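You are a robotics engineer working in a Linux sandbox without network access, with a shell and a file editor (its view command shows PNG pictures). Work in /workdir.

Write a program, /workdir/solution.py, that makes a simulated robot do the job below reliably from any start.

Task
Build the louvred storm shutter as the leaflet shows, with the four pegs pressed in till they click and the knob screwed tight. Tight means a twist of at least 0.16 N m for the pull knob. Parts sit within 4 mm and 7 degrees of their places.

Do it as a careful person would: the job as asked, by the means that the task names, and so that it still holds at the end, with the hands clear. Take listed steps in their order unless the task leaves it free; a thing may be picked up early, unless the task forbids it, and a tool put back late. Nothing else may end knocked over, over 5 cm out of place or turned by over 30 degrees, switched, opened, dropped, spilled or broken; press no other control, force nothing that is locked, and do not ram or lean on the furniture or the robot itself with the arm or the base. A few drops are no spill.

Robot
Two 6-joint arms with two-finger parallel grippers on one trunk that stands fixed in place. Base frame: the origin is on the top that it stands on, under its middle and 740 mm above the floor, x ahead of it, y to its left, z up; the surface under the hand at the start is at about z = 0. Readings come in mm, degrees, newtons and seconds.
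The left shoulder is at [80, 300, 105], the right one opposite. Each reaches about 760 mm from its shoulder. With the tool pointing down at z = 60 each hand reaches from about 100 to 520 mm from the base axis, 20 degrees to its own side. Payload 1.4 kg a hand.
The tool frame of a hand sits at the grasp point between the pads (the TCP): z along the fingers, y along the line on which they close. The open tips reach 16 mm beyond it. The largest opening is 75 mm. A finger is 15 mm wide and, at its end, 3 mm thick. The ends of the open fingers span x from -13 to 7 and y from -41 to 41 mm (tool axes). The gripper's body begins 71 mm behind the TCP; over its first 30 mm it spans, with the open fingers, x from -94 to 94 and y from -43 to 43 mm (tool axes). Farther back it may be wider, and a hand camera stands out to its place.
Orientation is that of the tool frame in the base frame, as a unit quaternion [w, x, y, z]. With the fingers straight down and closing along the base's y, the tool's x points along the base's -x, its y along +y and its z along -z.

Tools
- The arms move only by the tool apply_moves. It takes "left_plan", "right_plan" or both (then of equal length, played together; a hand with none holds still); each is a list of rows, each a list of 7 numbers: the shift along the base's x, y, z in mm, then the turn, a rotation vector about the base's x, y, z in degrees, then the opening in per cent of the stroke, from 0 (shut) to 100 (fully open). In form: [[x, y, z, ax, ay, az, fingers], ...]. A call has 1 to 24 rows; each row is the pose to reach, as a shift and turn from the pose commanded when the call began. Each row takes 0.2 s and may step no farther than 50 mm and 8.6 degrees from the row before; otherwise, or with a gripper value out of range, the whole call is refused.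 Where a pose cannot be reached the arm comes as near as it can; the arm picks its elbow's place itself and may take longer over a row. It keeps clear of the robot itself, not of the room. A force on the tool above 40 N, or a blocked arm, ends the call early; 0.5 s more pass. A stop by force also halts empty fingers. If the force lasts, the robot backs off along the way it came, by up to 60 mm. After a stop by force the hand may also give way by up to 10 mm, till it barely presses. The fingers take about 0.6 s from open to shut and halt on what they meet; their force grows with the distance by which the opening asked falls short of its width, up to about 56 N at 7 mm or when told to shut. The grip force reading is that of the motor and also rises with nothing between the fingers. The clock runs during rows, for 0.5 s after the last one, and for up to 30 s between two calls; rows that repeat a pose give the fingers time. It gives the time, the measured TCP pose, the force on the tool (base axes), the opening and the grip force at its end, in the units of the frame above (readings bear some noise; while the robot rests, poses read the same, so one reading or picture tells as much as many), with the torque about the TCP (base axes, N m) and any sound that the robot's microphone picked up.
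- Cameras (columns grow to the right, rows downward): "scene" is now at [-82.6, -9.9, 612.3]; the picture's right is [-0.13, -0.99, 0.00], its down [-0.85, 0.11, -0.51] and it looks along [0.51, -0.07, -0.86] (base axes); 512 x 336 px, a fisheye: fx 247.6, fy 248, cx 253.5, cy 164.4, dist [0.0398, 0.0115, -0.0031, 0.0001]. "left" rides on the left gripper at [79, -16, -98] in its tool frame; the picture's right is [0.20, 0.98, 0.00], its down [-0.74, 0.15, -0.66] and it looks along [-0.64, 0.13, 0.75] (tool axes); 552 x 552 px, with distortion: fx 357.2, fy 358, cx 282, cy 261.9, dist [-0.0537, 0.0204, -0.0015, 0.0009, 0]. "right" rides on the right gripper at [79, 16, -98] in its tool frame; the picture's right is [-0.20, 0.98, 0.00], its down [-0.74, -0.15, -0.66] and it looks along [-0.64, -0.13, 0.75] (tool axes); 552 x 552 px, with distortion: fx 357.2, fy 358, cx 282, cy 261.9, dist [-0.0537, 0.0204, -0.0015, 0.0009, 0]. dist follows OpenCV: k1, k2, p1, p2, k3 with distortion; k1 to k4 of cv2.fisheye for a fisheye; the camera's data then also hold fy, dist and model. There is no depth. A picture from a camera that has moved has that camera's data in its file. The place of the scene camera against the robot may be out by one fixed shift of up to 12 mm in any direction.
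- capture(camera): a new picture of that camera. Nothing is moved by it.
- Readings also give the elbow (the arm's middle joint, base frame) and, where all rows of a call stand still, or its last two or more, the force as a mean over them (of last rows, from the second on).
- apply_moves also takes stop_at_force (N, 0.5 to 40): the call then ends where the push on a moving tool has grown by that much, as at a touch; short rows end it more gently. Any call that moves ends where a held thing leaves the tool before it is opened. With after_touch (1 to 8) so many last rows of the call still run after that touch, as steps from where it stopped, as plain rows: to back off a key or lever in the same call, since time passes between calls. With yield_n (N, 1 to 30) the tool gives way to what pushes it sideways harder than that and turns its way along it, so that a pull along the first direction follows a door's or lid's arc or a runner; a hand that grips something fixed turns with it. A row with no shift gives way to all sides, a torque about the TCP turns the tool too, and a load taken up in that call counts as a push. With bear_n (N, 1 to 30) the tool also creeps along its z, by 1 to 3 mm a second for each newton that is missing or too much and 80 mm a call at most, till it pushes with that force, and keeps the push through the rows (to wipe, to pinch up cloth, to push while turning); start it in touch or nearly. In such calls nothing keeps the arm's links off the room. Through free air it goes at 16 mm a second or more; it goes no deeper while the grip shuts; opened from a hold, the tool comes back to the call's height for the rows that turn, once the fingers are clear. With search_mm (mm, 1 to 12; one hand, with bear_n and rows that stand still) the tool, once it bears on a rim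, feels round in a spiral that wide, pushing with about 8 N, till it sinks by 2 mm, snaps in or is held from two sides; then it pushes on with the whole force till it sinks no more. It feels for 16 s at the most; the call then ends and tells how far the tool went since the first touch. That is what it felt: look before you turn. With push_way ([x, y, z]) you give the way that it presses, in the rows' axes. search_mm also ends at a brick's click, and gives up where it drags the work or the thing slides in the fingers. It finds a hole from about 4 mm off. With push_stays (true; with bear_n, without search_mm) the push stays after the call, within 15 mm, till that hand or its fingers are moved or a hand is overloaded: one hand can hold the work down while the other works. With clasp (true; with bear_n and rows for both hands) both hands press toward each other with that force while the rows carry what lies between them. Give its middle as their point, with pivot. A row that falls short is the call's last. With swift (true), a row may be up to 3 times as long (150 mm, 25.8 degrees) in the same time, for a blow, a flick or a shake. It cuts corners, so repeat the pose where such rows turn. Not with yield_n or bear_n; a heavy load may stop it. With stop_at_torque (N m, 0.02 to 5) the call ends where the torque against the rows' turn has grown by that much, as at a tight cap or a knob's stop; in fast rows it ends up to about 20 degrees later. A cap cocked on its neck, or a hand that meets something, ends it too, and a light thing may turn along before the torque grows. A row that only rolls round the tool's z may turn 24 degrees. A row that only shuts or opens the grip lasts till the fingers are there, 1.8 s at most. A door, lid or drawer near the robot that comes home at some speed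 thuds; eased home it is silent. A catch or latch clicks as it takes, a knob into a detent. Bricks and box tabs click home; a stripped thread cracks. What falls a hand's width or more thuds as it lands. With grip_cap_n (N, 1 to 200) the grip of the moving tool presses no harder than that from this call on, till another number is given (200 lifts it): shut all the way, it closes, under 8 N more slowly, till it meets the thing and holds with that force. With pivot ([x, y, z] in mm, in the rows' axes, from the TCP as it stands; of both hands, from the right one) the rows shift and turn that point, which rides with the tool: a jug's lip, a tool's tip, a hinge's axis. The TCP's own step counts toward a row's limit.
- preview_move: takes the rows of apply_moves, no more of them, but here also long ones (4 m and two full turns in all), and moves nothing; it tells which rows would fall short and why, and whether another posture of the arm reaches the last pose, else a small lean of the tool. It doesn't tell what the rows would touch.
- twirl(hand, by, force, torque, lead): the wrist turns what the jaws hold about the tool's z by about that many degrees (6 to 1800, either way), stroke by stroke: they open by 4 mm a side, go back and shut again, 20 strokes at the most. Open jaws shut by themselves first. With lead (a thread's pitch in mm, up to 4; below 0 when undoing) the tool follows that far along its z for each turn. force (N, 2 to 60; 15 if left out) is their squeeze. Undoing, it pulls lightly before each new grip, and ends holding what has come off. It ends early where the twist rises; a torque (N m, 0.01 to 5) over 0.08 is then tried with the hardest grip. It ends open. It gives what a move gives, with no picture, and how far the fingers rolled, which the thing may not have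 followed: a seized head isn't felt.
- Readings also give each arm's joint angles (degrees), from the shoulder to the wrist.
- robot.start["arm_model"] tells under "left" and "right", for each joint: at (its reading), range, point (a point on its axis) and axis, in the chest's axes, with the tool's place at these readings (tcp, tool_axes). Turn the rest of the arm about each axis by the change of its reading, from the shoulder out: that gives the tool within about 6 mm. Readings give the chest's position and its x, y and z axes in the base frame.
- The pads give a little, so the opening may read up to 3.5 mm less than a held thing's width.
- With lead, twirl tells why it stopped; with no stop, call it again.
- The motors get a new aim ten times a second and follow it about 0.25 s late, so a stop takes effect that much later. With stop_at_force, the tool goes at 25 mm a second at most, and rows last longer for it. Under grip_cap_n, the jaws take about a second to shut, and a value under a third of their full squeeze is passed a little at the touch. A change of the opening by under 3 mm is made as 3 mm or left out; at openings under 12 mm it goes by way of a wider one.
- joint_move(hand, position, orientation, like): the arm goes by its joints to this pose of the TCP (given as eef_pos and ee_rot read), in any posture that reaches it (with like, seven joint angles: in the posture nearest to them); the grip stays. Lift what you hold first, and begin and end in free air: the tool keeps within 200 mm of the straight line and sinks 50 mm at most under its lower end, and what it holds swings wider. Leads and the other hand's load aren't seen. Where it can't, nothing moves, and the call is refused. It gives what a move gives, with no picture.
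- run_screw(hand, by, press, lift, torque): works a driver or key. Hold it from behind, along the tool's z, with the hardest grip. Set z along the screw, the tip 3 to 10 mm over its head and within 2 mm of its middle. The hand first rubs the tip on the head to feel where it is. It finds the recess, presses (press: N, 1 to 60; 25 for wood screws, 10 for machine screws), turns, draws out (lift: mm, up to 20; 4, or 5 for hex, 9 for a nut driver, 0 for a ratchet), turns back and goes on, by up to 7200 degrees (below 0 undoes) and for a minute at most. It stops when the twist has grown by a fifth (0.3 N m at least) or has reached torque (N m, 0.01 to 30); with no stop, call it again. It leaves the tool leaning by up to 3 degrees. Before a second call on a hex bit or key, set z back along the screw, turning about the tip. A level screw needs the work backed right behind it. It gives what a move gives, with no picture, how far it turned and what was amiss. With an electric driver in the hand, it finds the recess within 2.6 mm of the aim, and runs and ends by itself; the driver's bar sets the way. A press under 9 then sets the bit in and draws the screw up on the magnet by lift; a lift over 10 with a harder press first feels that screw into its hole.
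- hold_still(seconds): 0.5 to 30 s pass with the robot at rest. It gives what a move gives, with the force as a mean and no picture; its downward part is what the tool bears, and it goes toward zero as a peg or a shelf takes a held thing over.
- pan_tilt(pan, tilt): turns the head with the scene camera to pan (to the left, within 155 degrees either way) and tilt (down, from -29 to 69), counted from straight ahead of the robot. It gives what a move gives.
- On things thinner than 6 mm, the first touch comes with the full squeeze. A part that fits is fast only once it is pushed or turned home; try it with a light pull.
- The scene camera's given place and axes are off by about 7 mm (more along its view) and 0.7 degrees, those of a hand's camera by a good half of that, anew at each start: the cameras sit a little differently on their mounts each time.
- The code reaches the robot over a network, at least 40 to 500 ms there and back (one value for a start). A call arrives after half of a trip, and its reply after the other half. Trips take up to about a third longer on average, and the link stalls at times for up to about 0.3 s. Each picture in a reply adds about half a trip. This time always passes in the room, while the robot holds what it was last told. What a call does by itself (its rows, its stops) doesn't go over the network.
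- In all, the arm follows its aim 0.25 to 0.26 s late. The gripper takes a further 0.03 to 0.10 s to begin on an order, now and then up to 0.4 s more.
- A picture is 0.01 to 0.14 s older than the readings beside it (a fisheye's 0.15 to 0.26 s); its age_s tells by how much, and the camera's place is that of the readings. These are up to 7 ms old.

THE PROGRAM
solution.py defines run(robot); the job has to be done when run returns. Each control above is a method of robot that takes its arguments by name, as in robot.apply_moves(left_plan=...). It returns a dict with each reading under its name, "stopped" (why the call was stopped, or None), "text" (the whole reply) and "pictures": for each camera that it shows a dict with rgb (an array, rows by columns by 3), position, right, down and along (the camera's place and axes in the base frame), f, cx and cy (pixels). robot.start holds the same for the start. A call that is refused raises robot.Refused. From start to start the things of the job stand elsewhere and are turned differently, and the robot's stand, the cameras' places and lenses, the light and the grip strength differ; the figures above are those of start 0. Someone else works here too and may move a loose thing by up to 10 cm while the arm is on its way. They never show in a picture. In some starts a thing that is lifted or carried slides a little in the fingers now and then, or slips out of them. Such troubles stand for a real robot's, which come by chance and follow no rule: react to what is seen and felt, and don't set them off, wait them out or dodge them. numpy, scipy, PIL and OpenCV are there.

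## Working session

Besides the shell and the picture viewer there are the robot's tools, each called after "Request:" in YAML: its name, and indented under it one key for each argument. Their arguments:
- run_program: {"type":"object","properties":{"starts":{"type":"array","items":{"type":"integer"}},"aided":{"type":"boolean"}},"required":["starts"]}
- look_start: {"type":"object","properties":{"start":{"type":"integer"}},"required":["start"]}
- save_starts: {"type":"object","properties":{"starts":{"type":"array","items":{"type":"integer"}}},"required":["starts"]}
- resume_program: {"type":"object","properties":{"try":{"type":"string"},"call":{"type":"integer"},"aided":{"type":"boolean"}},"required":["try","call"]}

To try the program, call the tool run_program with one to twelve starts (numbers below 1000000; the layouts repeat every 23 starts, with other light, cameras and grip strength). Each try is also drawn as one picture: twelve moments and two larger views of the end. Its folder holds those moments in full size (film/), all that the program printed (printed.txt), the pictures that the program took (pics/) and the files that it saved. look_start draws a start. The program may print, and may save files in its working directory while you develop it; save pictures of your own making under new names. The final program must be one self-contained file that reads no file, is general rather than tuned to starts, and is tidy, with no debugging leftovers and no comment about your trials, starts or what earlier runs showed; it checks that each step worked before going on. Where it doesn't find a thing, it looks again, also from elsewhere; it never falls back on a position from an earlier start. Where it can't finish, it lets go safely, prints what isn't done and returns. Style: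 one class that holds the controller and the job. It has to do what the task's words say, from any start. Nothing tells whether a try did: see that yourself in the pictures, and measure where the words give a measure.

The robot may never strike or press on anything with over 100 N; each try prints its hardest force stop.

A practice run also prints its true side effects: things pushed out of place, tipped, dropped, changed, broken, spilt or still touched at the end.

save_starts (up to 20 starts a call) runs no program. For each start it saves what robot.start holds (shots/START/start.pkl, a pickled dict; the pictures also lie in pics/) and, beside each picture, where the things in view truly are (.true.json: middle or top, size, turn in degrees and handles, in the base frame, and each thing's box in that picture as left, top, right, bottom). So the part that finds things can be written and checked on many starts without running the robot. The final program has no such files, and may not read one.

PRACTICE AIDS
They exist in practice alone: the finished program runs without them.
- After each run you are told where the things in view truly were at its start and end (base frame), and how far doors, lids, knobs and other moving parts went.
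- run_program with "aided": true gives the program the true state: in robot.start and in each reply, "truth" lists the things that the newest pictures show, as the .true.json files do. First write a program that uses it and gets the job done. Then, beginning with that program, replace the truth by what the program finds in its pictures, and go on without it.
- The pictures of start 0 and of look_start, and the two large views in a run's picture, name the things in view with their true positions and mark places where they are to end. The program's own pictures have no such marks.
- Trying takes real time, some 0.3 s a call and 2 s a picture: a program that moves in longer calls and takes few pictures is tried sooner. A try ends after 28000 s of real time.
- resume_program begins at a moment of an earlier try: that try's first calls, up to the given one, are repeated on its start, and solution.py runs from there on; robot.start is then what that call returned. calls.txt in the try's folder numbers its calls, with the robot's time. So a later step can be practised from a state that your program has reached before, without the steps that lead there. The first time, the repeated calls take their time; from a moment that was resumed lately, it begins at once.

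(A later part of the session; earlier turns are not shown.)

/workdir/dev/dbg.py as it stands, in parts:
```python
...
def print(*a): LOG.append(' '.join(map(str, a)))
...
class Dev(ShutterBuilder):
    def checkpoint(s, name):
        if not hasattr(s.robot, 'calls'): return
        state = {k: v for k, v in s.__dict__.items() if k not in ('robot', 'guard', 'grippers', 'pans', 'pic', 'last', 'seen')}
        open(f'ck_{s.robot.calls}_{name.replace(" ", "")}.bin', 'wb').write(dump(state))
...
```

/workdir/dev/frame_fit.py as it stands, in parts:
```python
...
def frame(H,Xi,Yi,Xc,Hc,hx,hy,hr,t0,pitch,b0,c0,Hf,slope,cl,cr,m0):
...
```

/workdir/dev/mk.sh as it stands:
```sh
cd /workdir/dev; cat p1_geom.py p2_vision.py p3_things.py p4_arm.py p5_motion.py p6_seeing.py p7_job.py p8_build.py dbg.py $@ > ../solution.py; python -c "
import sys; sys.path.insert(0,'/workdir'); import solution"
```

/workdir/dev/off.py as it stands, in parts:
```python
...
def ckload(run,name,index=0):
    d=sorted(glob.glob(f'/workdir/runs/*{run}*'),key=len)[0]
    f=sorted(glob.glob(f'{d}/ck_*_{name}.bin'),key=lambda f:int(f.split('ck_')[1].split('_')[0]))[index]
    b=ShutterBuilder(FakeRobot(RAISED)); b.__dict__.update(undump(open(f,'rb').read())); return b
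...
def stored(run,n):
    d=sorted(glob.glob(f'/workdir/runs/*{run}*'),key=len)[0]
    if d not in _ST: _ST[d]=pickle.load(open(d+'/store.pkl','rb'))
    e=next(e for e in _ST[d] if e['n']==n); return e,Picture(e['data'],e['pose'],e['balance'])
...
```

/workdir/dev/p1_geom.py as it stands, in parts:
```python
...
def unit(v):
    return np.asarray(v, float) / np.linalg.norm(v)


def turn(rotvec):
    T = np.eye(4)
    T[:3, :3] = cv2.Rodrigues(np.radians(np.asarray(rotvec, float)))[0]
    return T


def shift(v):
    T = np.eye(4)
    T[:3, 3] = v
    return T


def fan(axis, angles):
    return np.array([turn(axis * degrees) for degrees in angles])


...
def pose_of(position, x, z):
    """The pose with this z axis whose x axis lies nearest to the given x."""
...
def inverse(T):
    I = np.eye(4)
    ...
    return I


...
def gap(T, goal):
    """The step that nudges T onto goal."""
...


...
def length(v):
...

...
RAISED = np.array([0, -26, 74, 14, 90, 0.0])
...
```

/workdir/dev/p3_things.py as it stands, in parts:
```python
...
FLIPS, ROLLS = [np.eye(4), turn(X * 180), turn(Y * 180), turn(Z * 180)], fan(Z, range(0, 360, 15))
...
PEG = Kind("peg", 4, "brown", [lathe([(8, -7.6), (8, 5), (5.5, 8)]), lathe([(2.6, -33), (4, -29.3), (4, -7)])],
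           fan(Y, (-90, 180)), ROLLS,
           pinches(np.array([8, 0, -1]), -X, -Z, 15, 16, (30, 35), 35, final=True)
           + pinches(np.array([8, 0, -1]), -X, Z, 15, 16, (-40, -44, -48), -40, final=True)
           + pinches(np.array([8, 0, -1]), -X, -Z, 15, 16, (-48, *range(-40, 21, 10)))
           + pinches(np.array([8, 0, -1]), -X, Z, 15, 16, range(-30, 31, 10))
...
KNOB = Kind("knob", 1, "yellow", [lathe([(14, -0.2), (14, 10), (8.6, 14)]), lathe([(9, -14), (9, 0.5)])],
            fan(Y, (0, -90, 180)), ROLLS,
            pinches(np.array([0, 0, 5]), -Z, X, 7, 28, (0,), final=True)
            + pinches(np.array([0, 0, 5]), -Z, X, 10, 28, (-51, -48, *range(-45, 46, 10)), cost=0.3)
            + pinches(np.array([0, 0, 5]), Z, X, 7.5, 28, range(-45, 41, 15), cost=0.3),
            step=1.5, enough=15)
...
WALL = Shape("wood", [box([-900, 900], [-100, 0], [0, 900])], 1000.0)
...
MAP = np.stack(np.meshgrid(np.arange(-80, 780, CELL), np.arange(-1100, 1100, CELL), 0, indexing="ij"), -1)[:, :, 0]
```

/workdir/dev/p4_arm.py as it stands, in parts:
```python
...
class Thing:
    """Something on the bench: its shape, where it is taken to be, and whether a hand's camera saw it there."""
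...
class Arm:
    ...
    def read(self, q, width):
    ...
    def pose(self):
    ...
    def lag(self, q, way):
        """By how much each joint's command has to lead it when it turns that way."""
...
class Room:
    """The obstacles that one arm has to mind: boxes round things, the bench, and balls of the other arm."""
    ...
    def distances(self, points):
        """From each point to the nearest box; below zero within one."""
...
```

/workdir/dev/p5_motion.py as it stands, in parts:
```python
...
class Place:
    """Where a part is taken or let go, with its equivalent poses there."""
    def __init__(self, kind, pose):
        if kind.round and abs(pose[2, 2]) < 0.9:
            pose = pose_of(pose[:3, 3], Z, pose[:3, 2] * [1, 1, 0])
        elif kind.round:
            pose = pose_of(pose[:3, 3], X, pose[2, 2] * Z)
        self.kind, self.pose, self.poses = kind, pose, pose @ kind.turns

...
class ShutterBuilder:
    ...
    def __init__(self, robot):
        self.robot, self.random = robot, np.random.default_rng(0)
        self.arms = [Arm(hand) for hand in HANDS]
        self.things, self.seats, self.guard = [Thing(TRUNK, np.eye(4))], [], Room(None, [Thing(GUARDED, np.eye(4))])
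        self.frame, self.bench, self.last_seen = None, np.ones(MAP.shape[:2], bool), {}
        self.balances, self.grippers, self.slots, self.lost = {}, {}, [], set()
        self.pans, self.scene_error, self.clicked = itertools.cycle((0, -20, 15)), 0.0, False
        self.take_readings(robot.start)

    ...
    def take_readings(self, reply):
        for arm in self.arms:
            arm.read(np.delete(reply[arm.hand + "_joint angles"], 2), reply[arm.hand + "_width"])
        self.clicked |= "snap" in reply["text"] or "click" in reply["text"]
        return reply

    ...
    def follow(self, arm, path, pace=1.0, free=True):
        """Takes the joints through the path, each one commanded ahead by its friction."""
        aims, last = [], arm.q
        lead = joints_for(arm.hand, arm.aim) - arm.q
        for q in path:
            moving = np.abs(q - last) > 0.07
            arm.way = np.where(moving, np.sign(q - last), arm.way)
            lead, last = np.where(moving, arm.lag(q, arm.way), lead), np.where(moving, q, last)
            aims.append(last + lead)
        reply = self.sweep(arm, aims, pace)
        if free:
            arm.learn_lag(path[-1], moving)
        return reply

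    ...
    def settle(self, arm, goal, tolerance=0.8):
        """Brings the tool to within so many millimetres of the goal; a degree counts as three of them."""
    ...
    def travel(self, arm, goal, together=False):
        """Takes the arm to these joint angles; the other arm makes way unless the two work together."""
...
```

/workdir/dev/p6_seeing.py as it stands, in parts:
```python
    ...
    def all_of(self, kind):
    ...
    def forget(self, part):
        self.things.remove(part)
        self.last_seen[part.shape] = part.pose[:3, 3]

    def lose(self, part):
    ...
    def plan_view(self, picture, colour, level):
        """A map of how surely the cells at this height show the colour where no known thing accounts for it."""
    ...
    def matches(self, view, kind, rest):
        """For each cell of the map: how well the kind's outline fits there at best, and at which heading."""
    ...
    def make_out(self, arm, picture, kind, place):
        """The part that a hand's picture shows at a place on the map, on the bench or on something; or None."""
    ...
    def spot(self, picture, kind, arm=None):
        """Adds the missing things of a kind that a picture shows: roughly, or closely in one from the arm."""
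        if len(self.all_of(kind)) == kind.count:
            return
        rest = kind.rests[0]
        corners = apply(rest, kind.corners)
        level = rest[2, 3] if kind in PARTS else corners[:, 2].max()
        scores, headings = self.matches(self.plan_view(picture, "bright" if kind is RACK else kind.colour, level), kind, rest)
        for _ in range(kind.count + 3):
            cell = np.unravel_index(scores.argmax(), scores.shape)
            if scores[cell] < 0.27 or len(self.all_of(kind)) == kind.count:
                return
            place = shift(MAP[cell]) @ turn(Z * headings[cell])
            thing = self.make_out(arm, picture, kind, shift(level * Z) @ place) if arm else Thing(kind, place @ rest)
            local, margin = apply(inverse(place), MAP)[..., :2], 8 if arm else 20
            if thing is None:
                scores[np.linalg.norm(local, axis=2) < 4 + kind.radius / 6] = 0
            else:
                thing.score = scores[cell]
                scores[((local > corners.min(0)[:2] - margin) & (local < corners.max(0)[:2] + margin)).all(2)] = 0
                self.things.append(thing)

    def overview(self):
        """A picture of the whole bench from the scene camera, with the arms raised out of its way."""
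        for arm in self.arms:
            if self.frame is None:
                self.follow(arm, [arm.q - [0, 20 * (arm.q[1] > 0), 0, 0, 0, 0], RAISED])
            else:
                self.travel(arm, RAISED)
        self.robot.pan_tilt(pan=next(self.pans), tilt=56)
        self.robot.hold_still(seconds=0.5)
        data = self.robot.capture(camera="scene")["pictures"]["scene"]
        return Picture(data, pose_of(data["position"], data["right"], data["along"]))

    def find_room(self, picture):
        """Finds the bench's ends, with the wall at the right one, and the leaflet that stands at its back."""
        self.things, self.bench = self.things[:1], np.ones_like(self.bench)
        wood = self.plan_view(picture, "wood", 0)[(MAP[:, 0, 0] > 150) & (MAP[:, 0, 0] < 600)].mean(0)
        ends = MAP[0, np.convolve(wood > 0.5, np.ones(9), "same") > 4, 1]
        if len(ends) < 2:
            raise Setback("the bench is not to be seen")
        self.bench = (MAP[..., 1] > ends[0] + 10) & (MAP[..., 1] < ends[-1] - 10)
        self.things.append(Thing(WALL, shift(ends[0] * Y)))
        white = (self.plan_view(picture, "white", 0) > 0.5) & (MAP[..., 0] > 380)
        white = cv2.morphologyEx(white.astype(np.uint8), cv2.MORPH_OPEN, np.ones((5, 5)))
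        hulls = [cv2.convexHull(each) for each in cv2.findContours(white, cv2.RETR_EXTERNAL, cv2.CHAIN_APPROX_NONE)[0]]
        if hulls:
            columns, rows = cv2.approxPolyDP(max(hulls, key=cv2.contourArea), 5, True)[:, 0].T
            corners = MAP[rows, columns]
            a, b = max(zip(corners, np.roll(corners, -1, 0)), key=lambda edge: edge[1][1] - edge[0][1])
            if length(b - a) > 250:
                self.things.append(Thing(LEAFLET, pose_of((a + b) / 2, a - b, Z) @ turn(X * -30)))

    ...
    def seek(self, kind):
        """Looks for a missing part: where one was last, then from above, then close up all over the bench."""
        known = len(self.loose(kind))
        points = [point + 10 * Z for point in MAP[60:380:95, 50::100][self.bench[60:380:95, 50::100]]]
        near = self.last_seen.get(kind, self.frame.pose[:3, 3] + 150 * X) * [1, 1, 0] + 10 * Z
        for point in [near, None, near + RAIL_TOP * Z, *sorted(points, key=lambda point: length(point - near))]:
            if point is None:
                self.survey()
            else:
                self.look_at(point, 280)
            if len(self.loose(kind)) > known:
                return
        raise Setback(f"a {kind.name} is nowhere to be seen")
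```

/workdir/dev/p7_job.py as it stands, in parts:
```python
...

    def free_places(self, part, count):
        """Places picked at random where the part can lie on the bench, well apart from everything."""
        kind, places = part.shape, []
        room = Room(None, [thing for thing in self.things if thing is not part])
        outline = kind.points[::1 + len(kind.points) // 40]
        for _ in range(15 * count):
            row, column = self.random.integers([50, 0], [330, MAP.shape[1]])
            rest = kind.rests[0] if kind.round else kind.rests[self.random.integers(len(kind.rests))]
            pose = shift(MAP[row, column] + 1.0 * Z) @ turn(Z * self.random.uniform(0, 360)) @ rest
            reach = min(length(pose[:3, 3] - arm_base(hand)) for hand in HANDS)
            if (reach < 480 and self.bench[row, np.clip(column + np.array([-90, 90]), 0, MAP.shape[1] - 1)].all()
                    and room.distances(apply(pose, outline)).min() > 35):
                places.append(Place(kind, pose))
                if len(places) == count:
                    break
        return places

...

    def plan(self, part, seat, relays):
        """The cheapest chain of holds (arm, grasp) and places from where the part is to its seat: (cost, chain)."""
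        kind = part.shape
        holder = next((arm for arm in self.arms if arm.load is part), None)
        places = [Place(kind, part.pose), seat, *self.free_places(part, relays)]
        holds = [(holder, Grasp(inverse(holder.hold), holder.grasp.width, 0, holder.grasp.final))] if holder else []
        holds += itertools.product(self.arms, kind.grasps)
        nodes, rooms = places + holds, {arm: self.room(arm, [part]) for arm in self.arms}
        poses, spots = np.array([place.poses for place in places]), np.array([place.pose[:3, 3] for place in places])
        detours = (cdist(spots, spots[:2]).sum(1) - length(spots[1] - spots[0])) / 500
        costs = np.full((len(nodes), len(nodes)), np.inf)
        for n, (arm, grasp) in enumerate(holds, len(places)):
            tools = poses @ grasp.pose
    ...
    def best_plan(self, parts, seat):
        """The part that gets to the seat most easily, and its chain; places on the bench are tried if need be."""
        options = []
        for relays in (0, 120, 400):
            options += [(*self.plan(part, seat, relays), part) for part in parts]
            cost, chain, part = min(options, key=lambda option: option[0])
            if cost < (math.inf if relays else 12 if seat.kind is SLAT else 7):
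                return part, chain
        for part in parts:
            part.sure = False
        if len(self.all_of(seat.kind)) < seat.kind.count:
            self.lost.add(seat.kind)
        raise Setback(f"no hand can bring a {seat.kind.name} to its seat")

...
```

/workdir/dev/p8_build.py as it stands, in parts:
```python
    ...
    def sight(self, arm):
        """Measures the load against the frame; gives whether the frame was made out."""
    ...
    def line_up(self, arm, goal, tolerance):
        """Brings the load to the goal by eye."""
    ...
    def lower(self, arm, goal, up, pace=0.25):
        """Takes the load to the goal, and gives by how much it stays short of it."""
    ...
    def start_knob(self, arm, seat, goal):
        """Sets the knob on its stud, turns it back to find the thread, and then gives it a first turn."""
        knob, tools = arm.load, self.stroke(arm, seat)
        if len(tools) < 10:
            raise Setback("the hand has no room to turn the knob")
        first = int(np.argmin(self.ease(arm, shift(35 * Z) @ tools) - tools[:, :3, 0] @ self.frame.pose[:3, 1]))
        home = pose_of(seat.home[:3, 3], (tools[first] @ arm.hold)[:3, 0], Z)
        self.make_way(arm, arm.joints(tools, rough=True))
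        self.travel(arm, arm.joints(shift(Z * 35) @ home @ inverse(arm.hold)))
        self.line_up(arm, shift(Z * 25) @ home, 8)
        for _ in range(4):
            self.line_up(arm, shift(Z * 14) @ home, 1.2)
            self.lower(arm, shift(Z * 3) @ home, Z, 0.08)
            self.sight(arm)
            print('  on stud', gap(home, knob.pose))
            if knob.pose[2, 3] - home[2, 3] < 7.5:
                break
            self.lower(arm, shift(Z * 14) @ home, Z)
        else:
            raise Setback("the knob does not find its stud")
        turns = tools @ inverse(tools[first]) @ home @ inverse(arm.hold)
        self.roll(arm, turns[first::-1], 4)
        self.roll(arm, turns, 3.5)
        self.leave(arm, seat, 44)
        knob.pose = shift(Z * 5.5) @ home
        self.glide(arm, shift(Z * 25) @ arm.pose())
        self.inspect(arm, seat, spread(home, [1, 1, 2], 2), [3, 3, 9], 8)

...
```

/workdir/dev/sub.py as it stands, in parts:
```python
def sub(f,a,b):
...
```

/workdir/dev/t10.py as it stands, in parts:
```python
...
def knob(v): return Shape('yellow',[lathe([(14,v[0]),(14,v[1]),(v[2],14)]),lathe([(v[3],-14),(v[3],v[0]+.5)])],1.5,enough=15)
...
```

View /workdir/v/a.png

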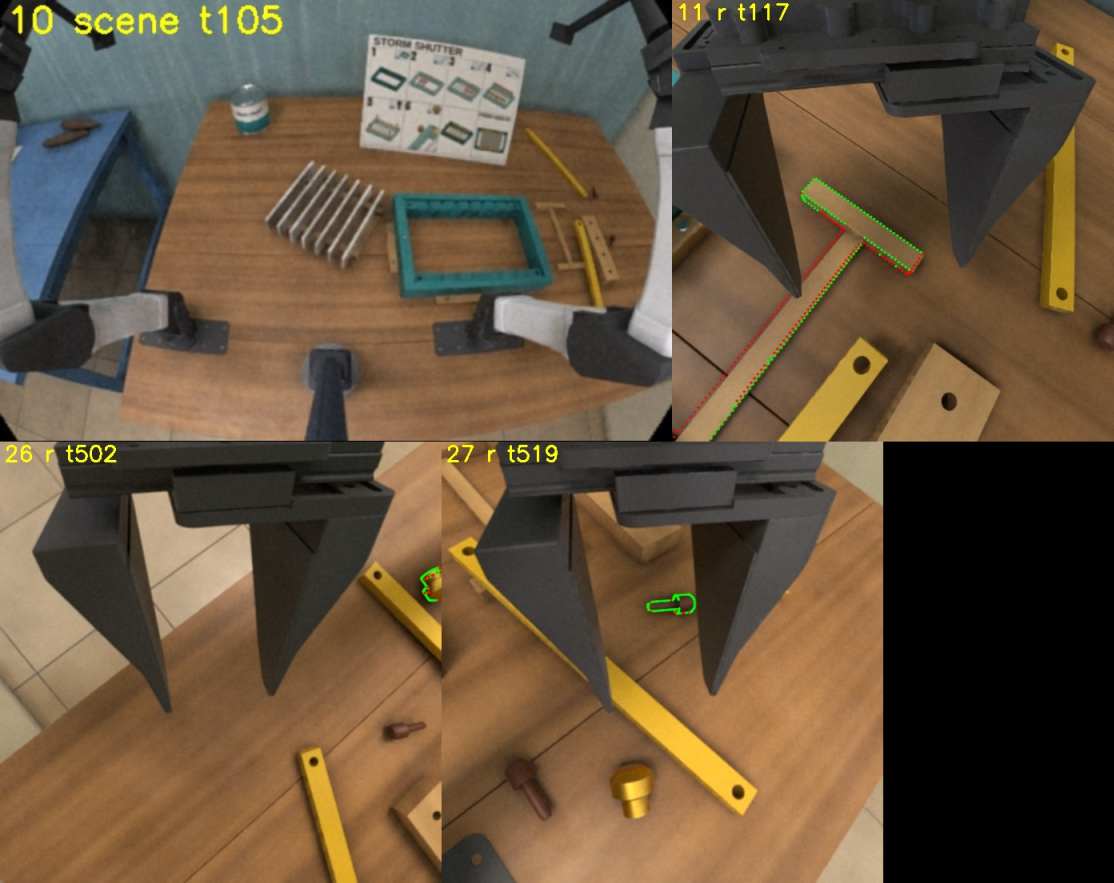

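```bash
cd /workdir/dev; cat p2_vision.py | sed -n 1,282p
```

```text
# ---------------------------------------------------------------- shapes and their fit to pictures

def box(x, y, z):
    return np.array(list(itertools.product(x, y, z)), float)


def prism(outline, x):
    return np.array([[a, y, z] for a in x for y, z in outline], float)


def lathe(profile, centre=(0, 0), sides=20):
    """The corners of a body turned about z; profile lists (radius, z)."""
    a = np.linspace(0, 2 * np.pi, sides, endpoint=False)
    grow = 2 / (1 + math.cos(math.pi / sides))
    return np.array([[centre[0] + r * grow * math.cos(t), centre[1] + r * grow * math.sin(t), z]
                     for r, z in profile for t in a])


class Shape:
    """A rigid thing of one colour: convex solids, their edges as points, and the rims of its holes."""

    def __init__(self, colour, solids, step=3.0, holes=(), enough=25):
        self.colour, self.solids, self.corners, self.enough = colour, solids, np.vstack(solids), enough
        self.radius = np.linalg.norm(self.corners, axis=1).max()
        self.boxes = np.array([[corners.min(0), corners.max(0)] for corners in solids])
        faces, samples = [], []
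        for corners in solids:
            hull = ConvexHull(corners)
            faces.append(np.unique(hull.equations.round(5), axis=0))
            for i, j in itertools.product(range(len(hull.simplices)), range(3)):
                k = hull.neighbors[i, j]
                n1, n2 = hull.equations[i, :3], hull.equations[k, :3]
                if k > i and n1 @ n2 < 0.999:
                    a, b = corners[np.delete(hull.simplices[i], j)]
                    count = max(1, round(length(b - a) / step))
                    samples += [[a + (b - a) * (n + 0.5) / count, unit(b - a), n1, n2] for n in range(count)]
        most = max(map(len, faces))
        self.planes = np.array([np.vstack([f] + [f[:1]] * (most - len(f))) for f in faces], np.float32)
        rims = []
        for centre, radius, up in holes:
            for t in np.linspace(0, 2 * np.pi, 16, endpoint=False):
                out = np.array([math.cos(t), math.sin(t), 0.0])
                rims.append([centre + radius * out, cross(Z, out), up * Z, -out])
        self.points, self.tangents, self.left, self.right = np.array(samples + rims).transpose(1, 0, 2)
        self.rim = np.arange(len(self.points)) >= len(samples)

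    def hit(self, T, origin, rays, margin=0.0):
        """For each ray: how far it goes till it meets the shape at pose T, and the normal there."""
        normals = self.planes[..., :3] @ T[:3, :3].T.astype(np.float32)
        outside = (self.planes[..., :3] @ apply(inverse(T), origin) + self.planes[..., 3] - margin).astype(np.float32)
        slope = np.einsum("sfk,mk->sfm", normals, rays.astype(np.float32), optimize=True)
        slope[np.abs(slope) < 1e-7] = 1e-7
        reach = -outside[..., None] / slope
        entry = np.where(slope < 0, reach, -np.inf)
        near, far = entry.max(1), np.where(slope > 0, reach, np.inf).min(1)
        near[(near > far) | (near < 0)] = np.inf
        solid, each = near.argmin(0), np.arange(len(rays))
        return near[solid, each], normals[solid, entry[solid, :, each].argmax(1)]

    def footprint(self, T, cell):
        """A filter for maps seen from above that answers to the shape at T, and to nothing round it."""
        half = int(np.linalg.norm(apply(T, self.corners)[:, :2], axis=1).max() / cell) + 8
        inside = np.zeros((2 * half + 1, 2 * half + 1), np.uint8)
        for solid in self.solids:
            outline = np.round((apply(T, solid)[:, 1::-1] / cell + half) * 16).astype(np.int32)
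            cv2.fillConvexPoly(inside, cv2.convexHull(outline), 1, shift=4)
        ring = cv2.dilate(inside, np.ones((13, 13))) - cv2.dilate(inside, np.ones((7, 7)))
        return (inside / inside.sum() - ring / ring.sum()).astype(np.float32)


class Picture:
    """A camera's picture, balanced by the bench's colour, with the camera's lens and pose."""

    def __init__(self, data, pose, balance=None):
        self.pose, self.fisheye = pose, data["model"] == "fisheye"
        self.K = np.array([[data["f"], 0, data["cx"]], [0, data["fy"], data["cy"]], [0, 0, 1.0]])
        self.dist = np.asarray(data["dist"], float)
        self.rgb = cv2.GaussianBlur(data["rgb"].astype(np.float32), (0, 0), 0.6)
        self.size = np.array(self.rgb.shape[1::-1])
        log = np.log(self.rgb + 4)
        red, blue = log[..., 0] - log[..., 1], log[..., 2] - log[..., 1]
        if balance is None:
            bench = (red > 0.15) & (red < 0.55) & (blue < -0.25) & (blue > -0.75)
            balance = (0, 0, 4.7)
            if bench.any():
                balance = np.median(red[bench]) - 0.3, np.median(blue[bench]) + 0.39, np.median(log[bench, 1])
        self.balance, self.wood = balance, unit(np.exp([0.3 + balance[0], 0, balance[1] - 0.39]))
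        self.red, self.blue, self.light = red - balance[0], blue - balance[1], log[..., 1]
        self.masks = {}

    def mask(self, colour):
        """How surely each pixel has this colour, from 0 to 1."""
        if colour not in self.masks:
            def over(value, threshold, width):
                return np.clip((value - threshold) / width + 0.5, 0, 1)
            red, blue = self.red, self.blue
            if colour == "teal":
                mask = over(-red, 0.36, 0.3)
            elif colour == "yellow":
                mask = over(-blue, 0.72, 0.25)
            elif colour == "brown":
                shaded = over(self.balance[2] - self.light, 1.0, 0.3) * over(red, 0.3, 0.12) * over(blue, -0.75, 0.2)
                mask = np.maximum(over(red + 0.77 * blue, 0.075, 0.09) * over(red, 0.14, 0.1), shaded)
            elif colour == "wood":
                mask = over(-np.abs(red - 0.27), -0.17, 0.06) * over(-np.abs(blue + 0.4), -0.16, 0.06)
            elif colour == "pale":
                wood = self.mask("wood")
                usual = cv2.blur(self.light * wood, (101, 101)) / (cv2.blur(wood, (101, 101)) + 1e-4)
                mask = over(self.light - usual - 2 * (red - 0.3), 0.22, 0.35) * wood
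            elif colour == "bright":
                mask = self.mask("white") * over(self.light - cv2.blur(self.light, (9, 9)), 0.1, 0.25)
            elif colour == "white":
                mask = over(blue, -0.27, 0.14) * over(red, -0.16, 0.15) * over(-red, -0.2, 0.12)
            else:
                mask = over(-self.light, -4.55, 0.3) * over(blue, -0.3, 0.15) * over(red, -0.25, 0.15)
            self.masks[colour] = mask.astype(np.float32)
        return self.masks[colour]

    def project(self, points):
        """Pixels of points given in the base frame; far outside the picture for what it cannot show."""
        p = apply(inverse(self.pose), points)
        ahead = np.maximum(p[..., 2], 1e-3)
        x, y = p[..., 0] / ahead, p[..., 1] / ahead
        r2, k = x * x + y * y + 1e-12, self.dist
        if self.fisheye:
            t = np.arctan(np.sqrt(r2))
            scale = t * (1 + k[0] * t ** 2 + k[1] * t ** 4 + k[2] * t ** 6 + k[3] * t ** 8) / np.sqrt(r2)
            x, y = x * scale, y * scale
        else:
            r2 = np.minimum(r2, 2.0)
            scale = 1 + k[0] * r2 + k[1] * r2 ** 2 + k[4] * r2 ** 3
            near = r2 < 2.0
            x, y = (x * scale + near * (2 * k[2] * x * y + k[3] * (r2 + 2 * x * x)),
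                    y * scale + near * (2 * k[3] * x * y + k[2] * (r2 + 2 * y * y)))
        return np.stack([self.K[0, 0] * x + self.K[0, 2], self.K[1, 1] * y + self.K[1, 2]], -1)

    def rays(self, pixels):
        undistort = cv2.fisheye.undistortPoints if self.fisheye else cv2.undistortPoints
        flat = undistort(np.asarray(pixels, float).reshape(-1, 1, 2), self.K, self.dist)[:, 0]
        rays = np.column_stack([flat, np.ones(len(flat))]) @ self.pose[:3, :3].T
        return rays / np.linalg.norm(rays, axis=1, keepdims=True)

    def on_level(self, pixels, z):
        """Where the sight lines of these pixels meet the height z."""
        rays, eye = self.rays(pixels), self.pose[:3, 3]
        return eye + rays * ((z - eye[2]) / np.minimum(rays[:, 2], -0.02))[:, None]

    def shows(self, pixels, border=3):
        return ((pixels >= border) & (pixels <= self.size - 1 - border)).all(-1)

    def sample(self, image, pixels):
        pixels = np.clip(pixels, -9, 9999).astype(np.float32)
        return cv2.remap(image, pixels[..., 0], pixels[..., 1], cv2.INTER_LINEAR, borderMode=cv2.BORDER_REPLICATE)

    def hidden(self, points, others, slack=1.0, margin=0.0):
        """Which points lie behind one of the others, a list of (shape, pose), grown by the margin."""
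        eye = self.pose[:3, 3]
        depth = np.linalg.norm(points - eye, axis=1)
        covered = np.zeros(len(points), bool)
        for shape, T in others if len(points) else ():
            covered |= shape.hit(T, eye, (points - eye) / depth[:, None], margin)[0] < depth - slack
        return covered

    def edges(self, shape, T, others):
        """The edge points of the shape at T that can be seen: their indices and sides.

        The side is 1 or -1 for a point of the outline (which way the shape lies), and 0 for a crease.
        """
        eye = self.pose[:3, 3]
        points = apply(T, shape.points)
        depth = np.linalg.norm(points - eye, axis=1)
        sight = (points - eye) / depth[:, None]
        own = sight @ T[:3, :3]
        facing1, facing2 = (own * shape.left).sum(1), (own * shape.right).sum(1)
        sharp = (shape.left * shape.right).sum(1) < 0.6
        wanted = np.where(shape.rim, facing1 < -0.25, (facing1 * facing2 < 0) | (sharp & (facing1 < 0)))
        across = cross(sight, shape.tangents @ T[:3, :3].T)
        spread = np.linalg.norm(across, axis=1)
        index = np.flatnonzero(wanted & (spread > 0.15) & self.shows(self.project(points)))
        if not len(index):
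            return index, index
        depth, points = depth[index], points[index]
        probes = sight[index] + np.array([-2.2, -0.4, 0.4, 2.2])[:, None, None] * (
            across[index] / spread[index, None] / self.K[0, 0])
        far, normal = shape.hit(T, eye, probes.reshape(-1, 3))
        far, normal = far.reshape(4, -1), normal.reshape(4, -1, 3)
        met = np.isfinite(far)
        seen = (far[1:3] > depth - 2.5).any(0) & (far[1:3] > depth - 6).all(0) & met[1:3].any(0)
        outline = (met[0] == met[1]) & (met[2] == met[3]) & (met[1] != met[2])
        far = np.minimum(far, 1e5)
        crease = met.all(0) & ((normal[1] * normal[2]).sum(1) < 0.7) & (
            (normal[0] * normal[1]).sum(1) > 0.9) & ((normal[2] * normal[3]).sum(1) > 0.9)
        seen &= outline | (crease & (shape.colour != "dark")) | shape.rim[index]
        for other, U in others:
            near = other.hit(U, eye, probes[[0, 3]].reshape(-1, 3))[0].reshape(2, -1)
            seen &= (near > depth - 1.5).all(0)
            if other.colour == shape.colour:
                outline &= np.isinf(near).all(0)
        side = np.where(outline, np.where(met[2], 1, -1), 0)
        return index[seen], side[seen]

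    def seek_edges(self, colour, pixels, across, side, reach):
        """Looks along each normal for the edge; gives its offset in pixels and how clear it is."""
        pitch = 0.5 if reach < 8 else 1.0
        wing = round(2 / pitch)
        offsets = np.arange(-round(reach / pitch) - wing - 1, round(reach / pitch) + wing + 2) * pitch
        line = pixels[:, None] + offsets[:, None] * across[:, None]
        along = across[:, None, ::-1] * [1, -1]
        rgb = sum(self.sample(self.rgb, line + along * k) for k in (-1.2, 0, 1.2)) / 3
        if colour == "brown":  # by hue rather than by brightness, which shadows change as much
            rgb = 4 * rgb - 3.45 * (rgb @ self.wood)[..., None] * self.wood
        member = sum(self.sample(self.mask(colour), line + along * k) for k in (-1.2, 0, 1.2)) / 3
        slope = np.linalg.norm(rgb[:, wing + 1:1 - wing] - rgb[:, wing - 1:-wing - 1], axis=2) / (2 * pitch)
        before, after = member[:, :-2 * wing], member[:, 2 * wing:]
        belongs = np.where(side[:, None] == 0, 0.7 * np.maximum(before, after), side[:, None] * (after - before))
        if reach < 6 and colour == "white":
            belongs = np.maximum(belongs, 0.4 * np.minimum(before, after))
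        peak = (slope[:, 1:-1] >= slope[:, :-2]) & (slope[:, 1:-1] > slope[:, 2:])
        offsets = offsets[wing + 1:-wing - 1]
        clear = (np.maximum(belongs, 0) * slope ** 2 / (slope ** 2 + 30))[:, 1:-1] * peak
        clear *= self.shows(line[:, wing + 1:-wing - 1], 1)
        best, each = (clear * np.exp(-0.5 * (offsets / reach) ** 2)).argmax(1), np.arange(len(pixels))
        a, b, c = (slope[each, best + k] for k in range(3))
        between = np.clip(0.5 * (a - c) / np.minimum(a - 2 * b + c, -1e-6), -0.5, 0.5)
        return offsets[best] + between * pitch, clear[each, best]

    def normals(self, points, tangents):
        """Pixels of edge points and the edges' normals in the picture."""
        pixels = self.project(points)
        run = self.project(points + 0.2 * tangents) - pixels
        run /= np.linalg.norm(run, axis=1, keepdims=True) + 1e-9
        return pixels, run[:, ::-1] * [-1, 1]

    def fit(self, shape, guess, doubt, others=(), reach=12.0, start=None):
        """Moves the shape onto the picture's edges; doubt is the covariance of the guess (see spread)."""
        T, trust = guess if start is None else start, np.linalg.inv(doubt)
        result = Fit(guess, np.zeros((6, 6)), np.zeros(1, bool), np.zeros(1, bool))
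        reaches = [reach * 0.6 ** n for n in range(9) if reach * 0.6 ** n > 3] + [3.0, 2.0]
        seen_at = None
        for reach in reaches:
            if seen_at is None or np.abs(self.project(apply(T, shape.points[index])) - seen_at).max() > 2:
                index, side = self.edges(shape, T, others)
                if len(index) < 6:
                    return result
                seen_at = self.project(apply(T, shape.points[index]))
            use = (side != 0) | (reach < 6) | ((side != 0).sum() < 12)
            local, tangents = shape.points[index[use]], shape.tangents[index[use]] @ T[:3, :3].T
            pixels, across = self.normals(apply(T, local), tangents)
            offset, clear = self.seek_edges(shape.colour, pixels, across, side[use], reach)
            found = pixels + across * offset[:, None]
            for scale in (0.5, 0.3, 0.2):
                points = apply(T, local)
                pixels = self.project(points)
                miss = ((found - pixels) * across).sum(1)
                rate = np.column_stack([((self.project(points + 0.1 * e) - pixels) * across).sum(1) * 10
                                        for e in np.eye(3)])
                J = np.hstack([rate, np.radians(cross(points - T[:3, 3], rate))])
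                sigma = max(0.5, reach * scale)
                weight = clear * (clear > 0.12) / (1 + (miss / sigma) ** 2) ** 2 / sigma ** 2
                weight /= 2 + len(miss) / 60
                evidence = J.T @ (J * weight[:, None])
                T = nudged(T, np.linalg.solve(evidence + trust, J.T @ (weight * miss) + trust @ gap(T, guess)))
        good = (clear > 0.12) & (np.abs(miss) < max(1.2, 0.6 * np.median(np.linalg.norm(rate, axis=1))))
        result = Fit(T, evidence, good, np.abs(shape.tangents[index[use], 0]) < 0.7)
        result.marks = pixels, found, good, index[use], across
        return result


class Fit:
    """A fitted pose, the inverse covariance that the picture lends it, and the edge points that agree.

    ends is their share among the edges that cross the shape's x axis, and so place a long part lengthwise.
    """

    def __init__(self, pose, evidence, good, crosswise):
        self.pose, self.evidence, self.count, self.share = pose, evidence, good.sum(), good.mean()
        self.ends = good[crosswise].sum() / max(crosswise.sum(), 8)

    def worth(self):
        return self.count * self.share
```

```bash
cd /workdir/dev; cat > t40.py <<'E'
from off import *
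b=ckload('035_start6','knob',4); 
for t in b.things: print(getattr(t.shape,'name','?'),t.pose[:3,3].round(),t.sure,end='; ')
for k in b.all_of(KNOB): b.things.remove(k)
e,p=stored('035_start6',27); a=b.arms[1]; a.q=e['q']; a.width=e['width']
v=b.plan_view(p,'yellow',14); sc,h=b.matches(v,KNOB,KNOB.rests[0]); c=np.unravel_index(sc.argmax(),sc.shape); print('\n',sc.max(),MAP[c])
real=b.best_fit
def bf(*a,**k):
    f=real(*a,**k); print(round(f.share,2),f.count,round(f.ends,1),f.pose[:3,3].round(),f.pose[:3,2].round(1),end=' | '); return f
b.best_fit=bf
print(b.make_out(a,p,KNOB,shift(MAP[c]+14*Z)))
E
python t40.py | cut -c1-2500
```

```text
? [0. 0. 0.] False; ? [  -0. -962.   -0.] False; ? [ 587. -309.    0.] False; frame [ 311. -248.   -0.] False; ? [ 311. -248.   -0.] False; ? [ 311. -248.   -0.] False; cover strip [ 238. -746.    6.] False; cover strip [ 160. -518.    6.] False; peg [ 500. -346.    8.] False; peg block [ 295. -632.   -5.] True; rest [ 336. -518.    0.] False; rack of slats [434. 112.   0.] False; peg [-60.  42.   8.] False; peg [ 515. -613.    8.] True; peg [-62.   8.   8.] False; 
 0.87202847 [  46. -474.    0.]
0.37 22 0.2 [  48. -475.   14.] [ 0. -0.  1.] | 0.39 42 0.3 [  45. -474.   14.] [-1.   0.  -0.1] | 0.48 29 0.4 [  48. -475.   14.] [-0. -0. -1.] | 0.43 26 0.3 [  48. -475.   14.] [0. 0. 1.] | 0.27 30 0.2 [  46. -474.   14.] [-0.5 -0.9 -0. ] | 0.52 31 0.6 [  48. -475.   14.] [-0. -0. -1.] | 0.4 24 0.4 [  48. -475.   14.] [0. 0. 1.] | 0.36 37 0.3 [  47. -472.   14.] [ 0.6 -0.8 -0. ] | 0.48 29 0.3 [  48. -475.   14.] [-0. -0. -1.] | 0.39 22 0.2 [  48. -475.   14.] [ 0. -0.  1.] | 0.34 38 0.3 [  45. -476.   14.] [1. 0. 0.] | 0.5 30 0.5 [  48. -475.   14.] [-0. -0. -1.] | 0.42 25 0.3 [  48. -475.   14.] [0. 0. 1.] | 0.33 36 0.3 [  46. -474.   14.]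 [0.4 0.9 0. ] | 0.52 31 0.6 [  48. -475.   14.] [-0. -0. -1.] | 0.4 24 0.4 [  48. -475.   14.] [0. 0. 1.] | 0.37 36 0.4 [  46. -475.   14.] [-0.4  0.9  0. ] | 0.48 29 0.3 [  48. -475.   14.] [-0. -0. -1.] | 0.53 32 0.7 [  47. -472.   34.] [-0.  0.  1.] | 0.38 43 0.4 [  47. -474.   28.] [-1. -0.  0.] | 0.45 27 0.4 [  48. -475.   26.] [-0.  0. -1.] | 0.53 32 0.2 [  47. -472.   34.] [-0.  0.  1.] | 0.29 36 0.3 [  48. -471.   27.] [-0.5 -0.8  0. ] | 0.4 24 0.3 [  47. -474.   29.] [-0. -0. -1.] | 0.5 30 0.8 [  47. -472.   35.] [-0.  0.  1.] | 0.32 37 0.3 [  48. -472.   28.] [ 0.5 -0.9 -0. ] | 0.43 26 0.5 [  47. -474.   28.] [-0.  0. -1.] | 0.53 32 0.7 [  47. -472.   34.] [-0.  0.  1.] | 0.34 38 0.3 [  47. -475.   29.] [ 1. -0. -0.] | 0.43 26 0.4 [  48. -475.   26.] [-0.  0. -1.] | 0.53 32 0.2 [  47. -472.   34.] [-0.  0.  1.] | 0.29 31 0.3 [  46. -473.   28.] [0.5 0.9 0. ] | 0.4 24 0.3 [  47. -474.   29.] [-0. -0. -1.] | 0.52 31 0.8 [  47. -472.   35.] [-0.  0.  1.] | 0.35 37 0.4 [  48. -473.   27.] [-0.5  0.9  0. ] | 0.43 26 0.5 [  47. -474.   27.] [-0.  0. -1.] | 0.27 16 0.4 [  46. -469.   60.] [-0.  0.  1.] | 0.26 29 0.2 [  51. -474.   61.] [-1. -0.  0.] | 0.47 28 0.6 [  47. -472.   47.] [ 0.  0. -1.] | 0.27 16 0.0 [  46. -469.   61.] [-0.  0.  1.] | 0.3 38 0.3 [  52. -467.   61.] [-0.5 -0.8 -0.1] | 0.43 26 0.1 [  48. -471.   48.] [ 0.  0. -1.] | 0.27 16 0.4 [  46. -469.   59.] [-0.  0.  1.] | 0.25 26 0.3 [  45. -469.   63.] [ 0.5 -0.9  0. ] | 0.48 29 0.7 [  48. -471.   47.] [ 0.  0. -1.] | 0.27 16 0.4 [  46. -469.   60.] [-0.  0.  1.] | 0.25 27 0.3 [  46. -469.   61.] [ 1. -0. -0.] | 0.47 28 0.6 [  47. -472.   47.] [ 0.  0. -1.] | 0.27 16 0.0 [  46. -469.   61.] [-0.  0.  1.] | 0.2 23 0.2 [  48. -473.   62.] [0.5 0.9 0. ] | 0.43 26 0.1 [  48. -471.   48.] [ 0.  0. -1.] |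 0.18 11 0.2 [  48. -474.   63.] [-0.  0.  1.] | 
```

```bash
cd /workdir/dev; cat > e2.py <<'E'
from sub import sub
sub('p5_motion.py','''            lead, last = np.where(moving, arm.lag(q, arm.way), lead), np.where(moving, q, last)
            aims.append(last + lead)
''','''            lead = np.where(moving, arm.lag(q, arm.way), lead)
            if pace < 0.35 and not aims:
                aims.append(last + lead)
            last = np.where(moving, q, last)
            aims.append(last + lead)
''')
sub('p5_motion.py','''"""Takes the joints through the path, each one commanded ahead by its friction."""''','''"""Takes the joints through the path, each commanded ahead by its friction; a slow move takes that up first."""''')
sub('p8_build.py','''        for _ in range(4):
            self.line_up(arm, shift(Z * 14) @ home, 1.2)
            self.lower(arm, shift(Z * 3) @ home, Z, 0.08)
            self.sight(arm)
            print('  on stud', gap(home, knob.pose))
            if knob.pose[2, 3] - home[2, 3] < 7.5:
                break
            self.lower(arm, shift(Z * 14) @ home, Z)
''','''        self.line_up(arm, shift(Z * 14) @ home, 1.2)
        for peck in 1.2 * np.array([0 * X, 0 * X, X, -X, Y, -Y]):
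            self.settle(arm, shift(peck + Z * 11) @ home @ inverse(arm.hold), 0.6)
            self.lower(arm, shift(peck + Z * 3) @ home, Z, 0.08)
            self.sight(arm)
            print('  on stud', gap(home, knob.pose))
            if knob.pose[2, 3] - home[2, 3] < 7.5:
                break
''')
sub('p3_things.py','fan(Y, (0, -90, 180)), ROLLS','fan(Y, (0, -70, 180)), ROLLS')
sub('p5_motion.py','''            pose = pose_of(pose[:3, 3], Z, pose[:3, 2] * [1, 1, 0])
''','''            lying = min(kind.rests, key=lambda rest: abs(rest[2, 2]))
            pose = pose_of(pose[:3, 3], Z, unit(pose[:3, 2] * [1, 1, 0]) * lying[2, 0] + lying[2, 2] * Z)
''')
# overview from alternating postures, mirages
sub('p5_motion.py','''        self.pans, self.scene_error, self.clicked = itertools.cycle((0, -20, 15)), 0.0, False
''','''        self.outlooks, self.mirages = itertools.cycle([(0, 0), (-20, -55), (15, 0), (0, -55), (-20, 0)]), []
        self.scene_error, self.clicked = 0.0, False
''')
sub('p6_seeing.py','''        for arm in self.arms:
            if self.frame is None:''','''        pan, azimuth = next(self.outlooks)
        for arm in self.arms:
            if self.frame is None:''')
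sub('p6_seeing.py','''                self.travel(arm, RAISED)
        self.robot.pan_tilt(pan=next(self.pans), tilt=56)''','''                self.travel(arm, np.append(azimuth, RAISED[1:]))
        self.robot.pan_tilt(pan=pan, tilt=56)''')
sub('p6_seeing.py','''        self.last_seen[part.shape] = part.pose[:3, 3]
''','''        self.mirages.append(part)
''')
sub('p6_seeing.py','''        near = self.last_seen.get(kind, self.frame.pose[:3, 3] + 150 * X) * [1, 1, 0] + 10 * Z
''','''        last = next((part for part in reversed(self.mirages) if part.shape is kind), self.frame)
        near = last.pose[:3, 3] * [1, 1, 0] + 10 * Z
''')
sub('p6_seeing.py','''        for _ in range(kind.count + 3):
            cell =''','''        for mirage in self.mirages:
            if mirage.shape is kind and not arm:
                scores[np.linalg.norm(MAP - mirage.pose[:3, 3], axis=2) < 30] *= 0.6
        for _ in range(kind.count + 3):
            cell =''')
sub('p5_motion.py',"self.frame, self.bench, self.last_seen = None, np.ones(MAP.shape[:2], bool), {}","self.frame, self.bench = None, np.ones(MAP.shape[:2], bool)")
sub('p6_seeing.py','''        self.things.append(Thing(WALL, shift(ends[0] * Y)))
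''','''        self.bench &= Room(None, self.things).distances(MAP.reshape(-1, 3)).reshape(self.bench.shape) > 10
        self.things.append(Thing(WALL, shift(ends[0] * Y)))
''')
sub('p7_job.py','''    def free_places(self, part, count):
        """Places picked at random where the part can lie on the bench, well apart from everything."""''','''    def free_places(self, part, count, drop=1):
        """Places picked at random where the part can be let go just over the bench, well apart from everything."""''')
sub('p7_job.py',"self.random.integers([50, 0], [330, MAP.shape[1]])","self.random.integers([100, 0], [330, MAP.shape[1]])")
sub('p7_job.py',"MAP[row, column] + 1.0 * Z","MAP[row, column] + drop * Z")
sub('p7_job.py',"""            if (reach < 480 and self.bench[row, np.clip(column + np.array([-90, 90]), 0, MAP.shape[1] - 1)].all()
""","""            if (250 < reach < 480 and length(pose[:3, 3]) > 200
                    and self.bench[row, np.clip(column + np.array([-90, 90]), 0, MAP.shape[1] - 1)].all()
""")
sub('p7_job.py',"def plan(self, part, seat, relays):","def plan(self, part, seat, relays, drop):")
sub('p7_job.py',"*self.free_places(part, relays)]","*self.free_places(part, relays, drop)]")
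sub('p7_job.py',"""        for relays in (0, 120, 400):
            options += [(*self.plan(part, seat, relays), part) for part in parts]""","""        for relays, drop in ((0, 1), (120, 1), (400, 1), (400, 8)):
            options += [(*self.plan(part, seat, relays, drop), part) for part in parts]""")
sub('dbg.py',"'guard', 'grippers', 'pans',","'guard', 'grippers', 'outlooks',")
E
python e2.py; grep -n "last_seen\|pans" p*.py dbg.py; sh mk.sh; python - <<'E'
exec(open('/workdir/dev/off.py').read())
print(KNOB.rests[1].round(2), PEG.rests[0].round(2)); print(Place(KNOB,turn(Z*40)@KNOB.rests[1]).pose.round(2)); print(Place(PEG,turn(Z*40)@PEG.rests[0]).pose.round(2))
E
```

```text
[[ 0.34  0.   -0.94  0.  ]
 [ 0.    1.    0.    0.  ]
 [ 0.94  0.    0.34 13.31]
 [ 0.    0.    0.    1.  ]] [[ 0.    0.   -1.    0.  ]
 [ 0.    1.    0.    0.  ]
 [ 1.    0.    0.    8.05]
 [ 0.    0.    0.    1.  ]]
[[ 0.26 -0.64 -0.72  0.  ]
 [ 0.22  0.77 -0.6   0.  ]
 [ 0.94  0.    0.34 13.31]
 [ 0.    0.    0.    1.  ]]
[[ 0.   -0.64 -0.77  0.  ]
 [ 0.    0.77 -0.64  0.  ]
 [ 1.    0.    0.    8.05]
 [ 0.    0.    0.    1.  ]]
```

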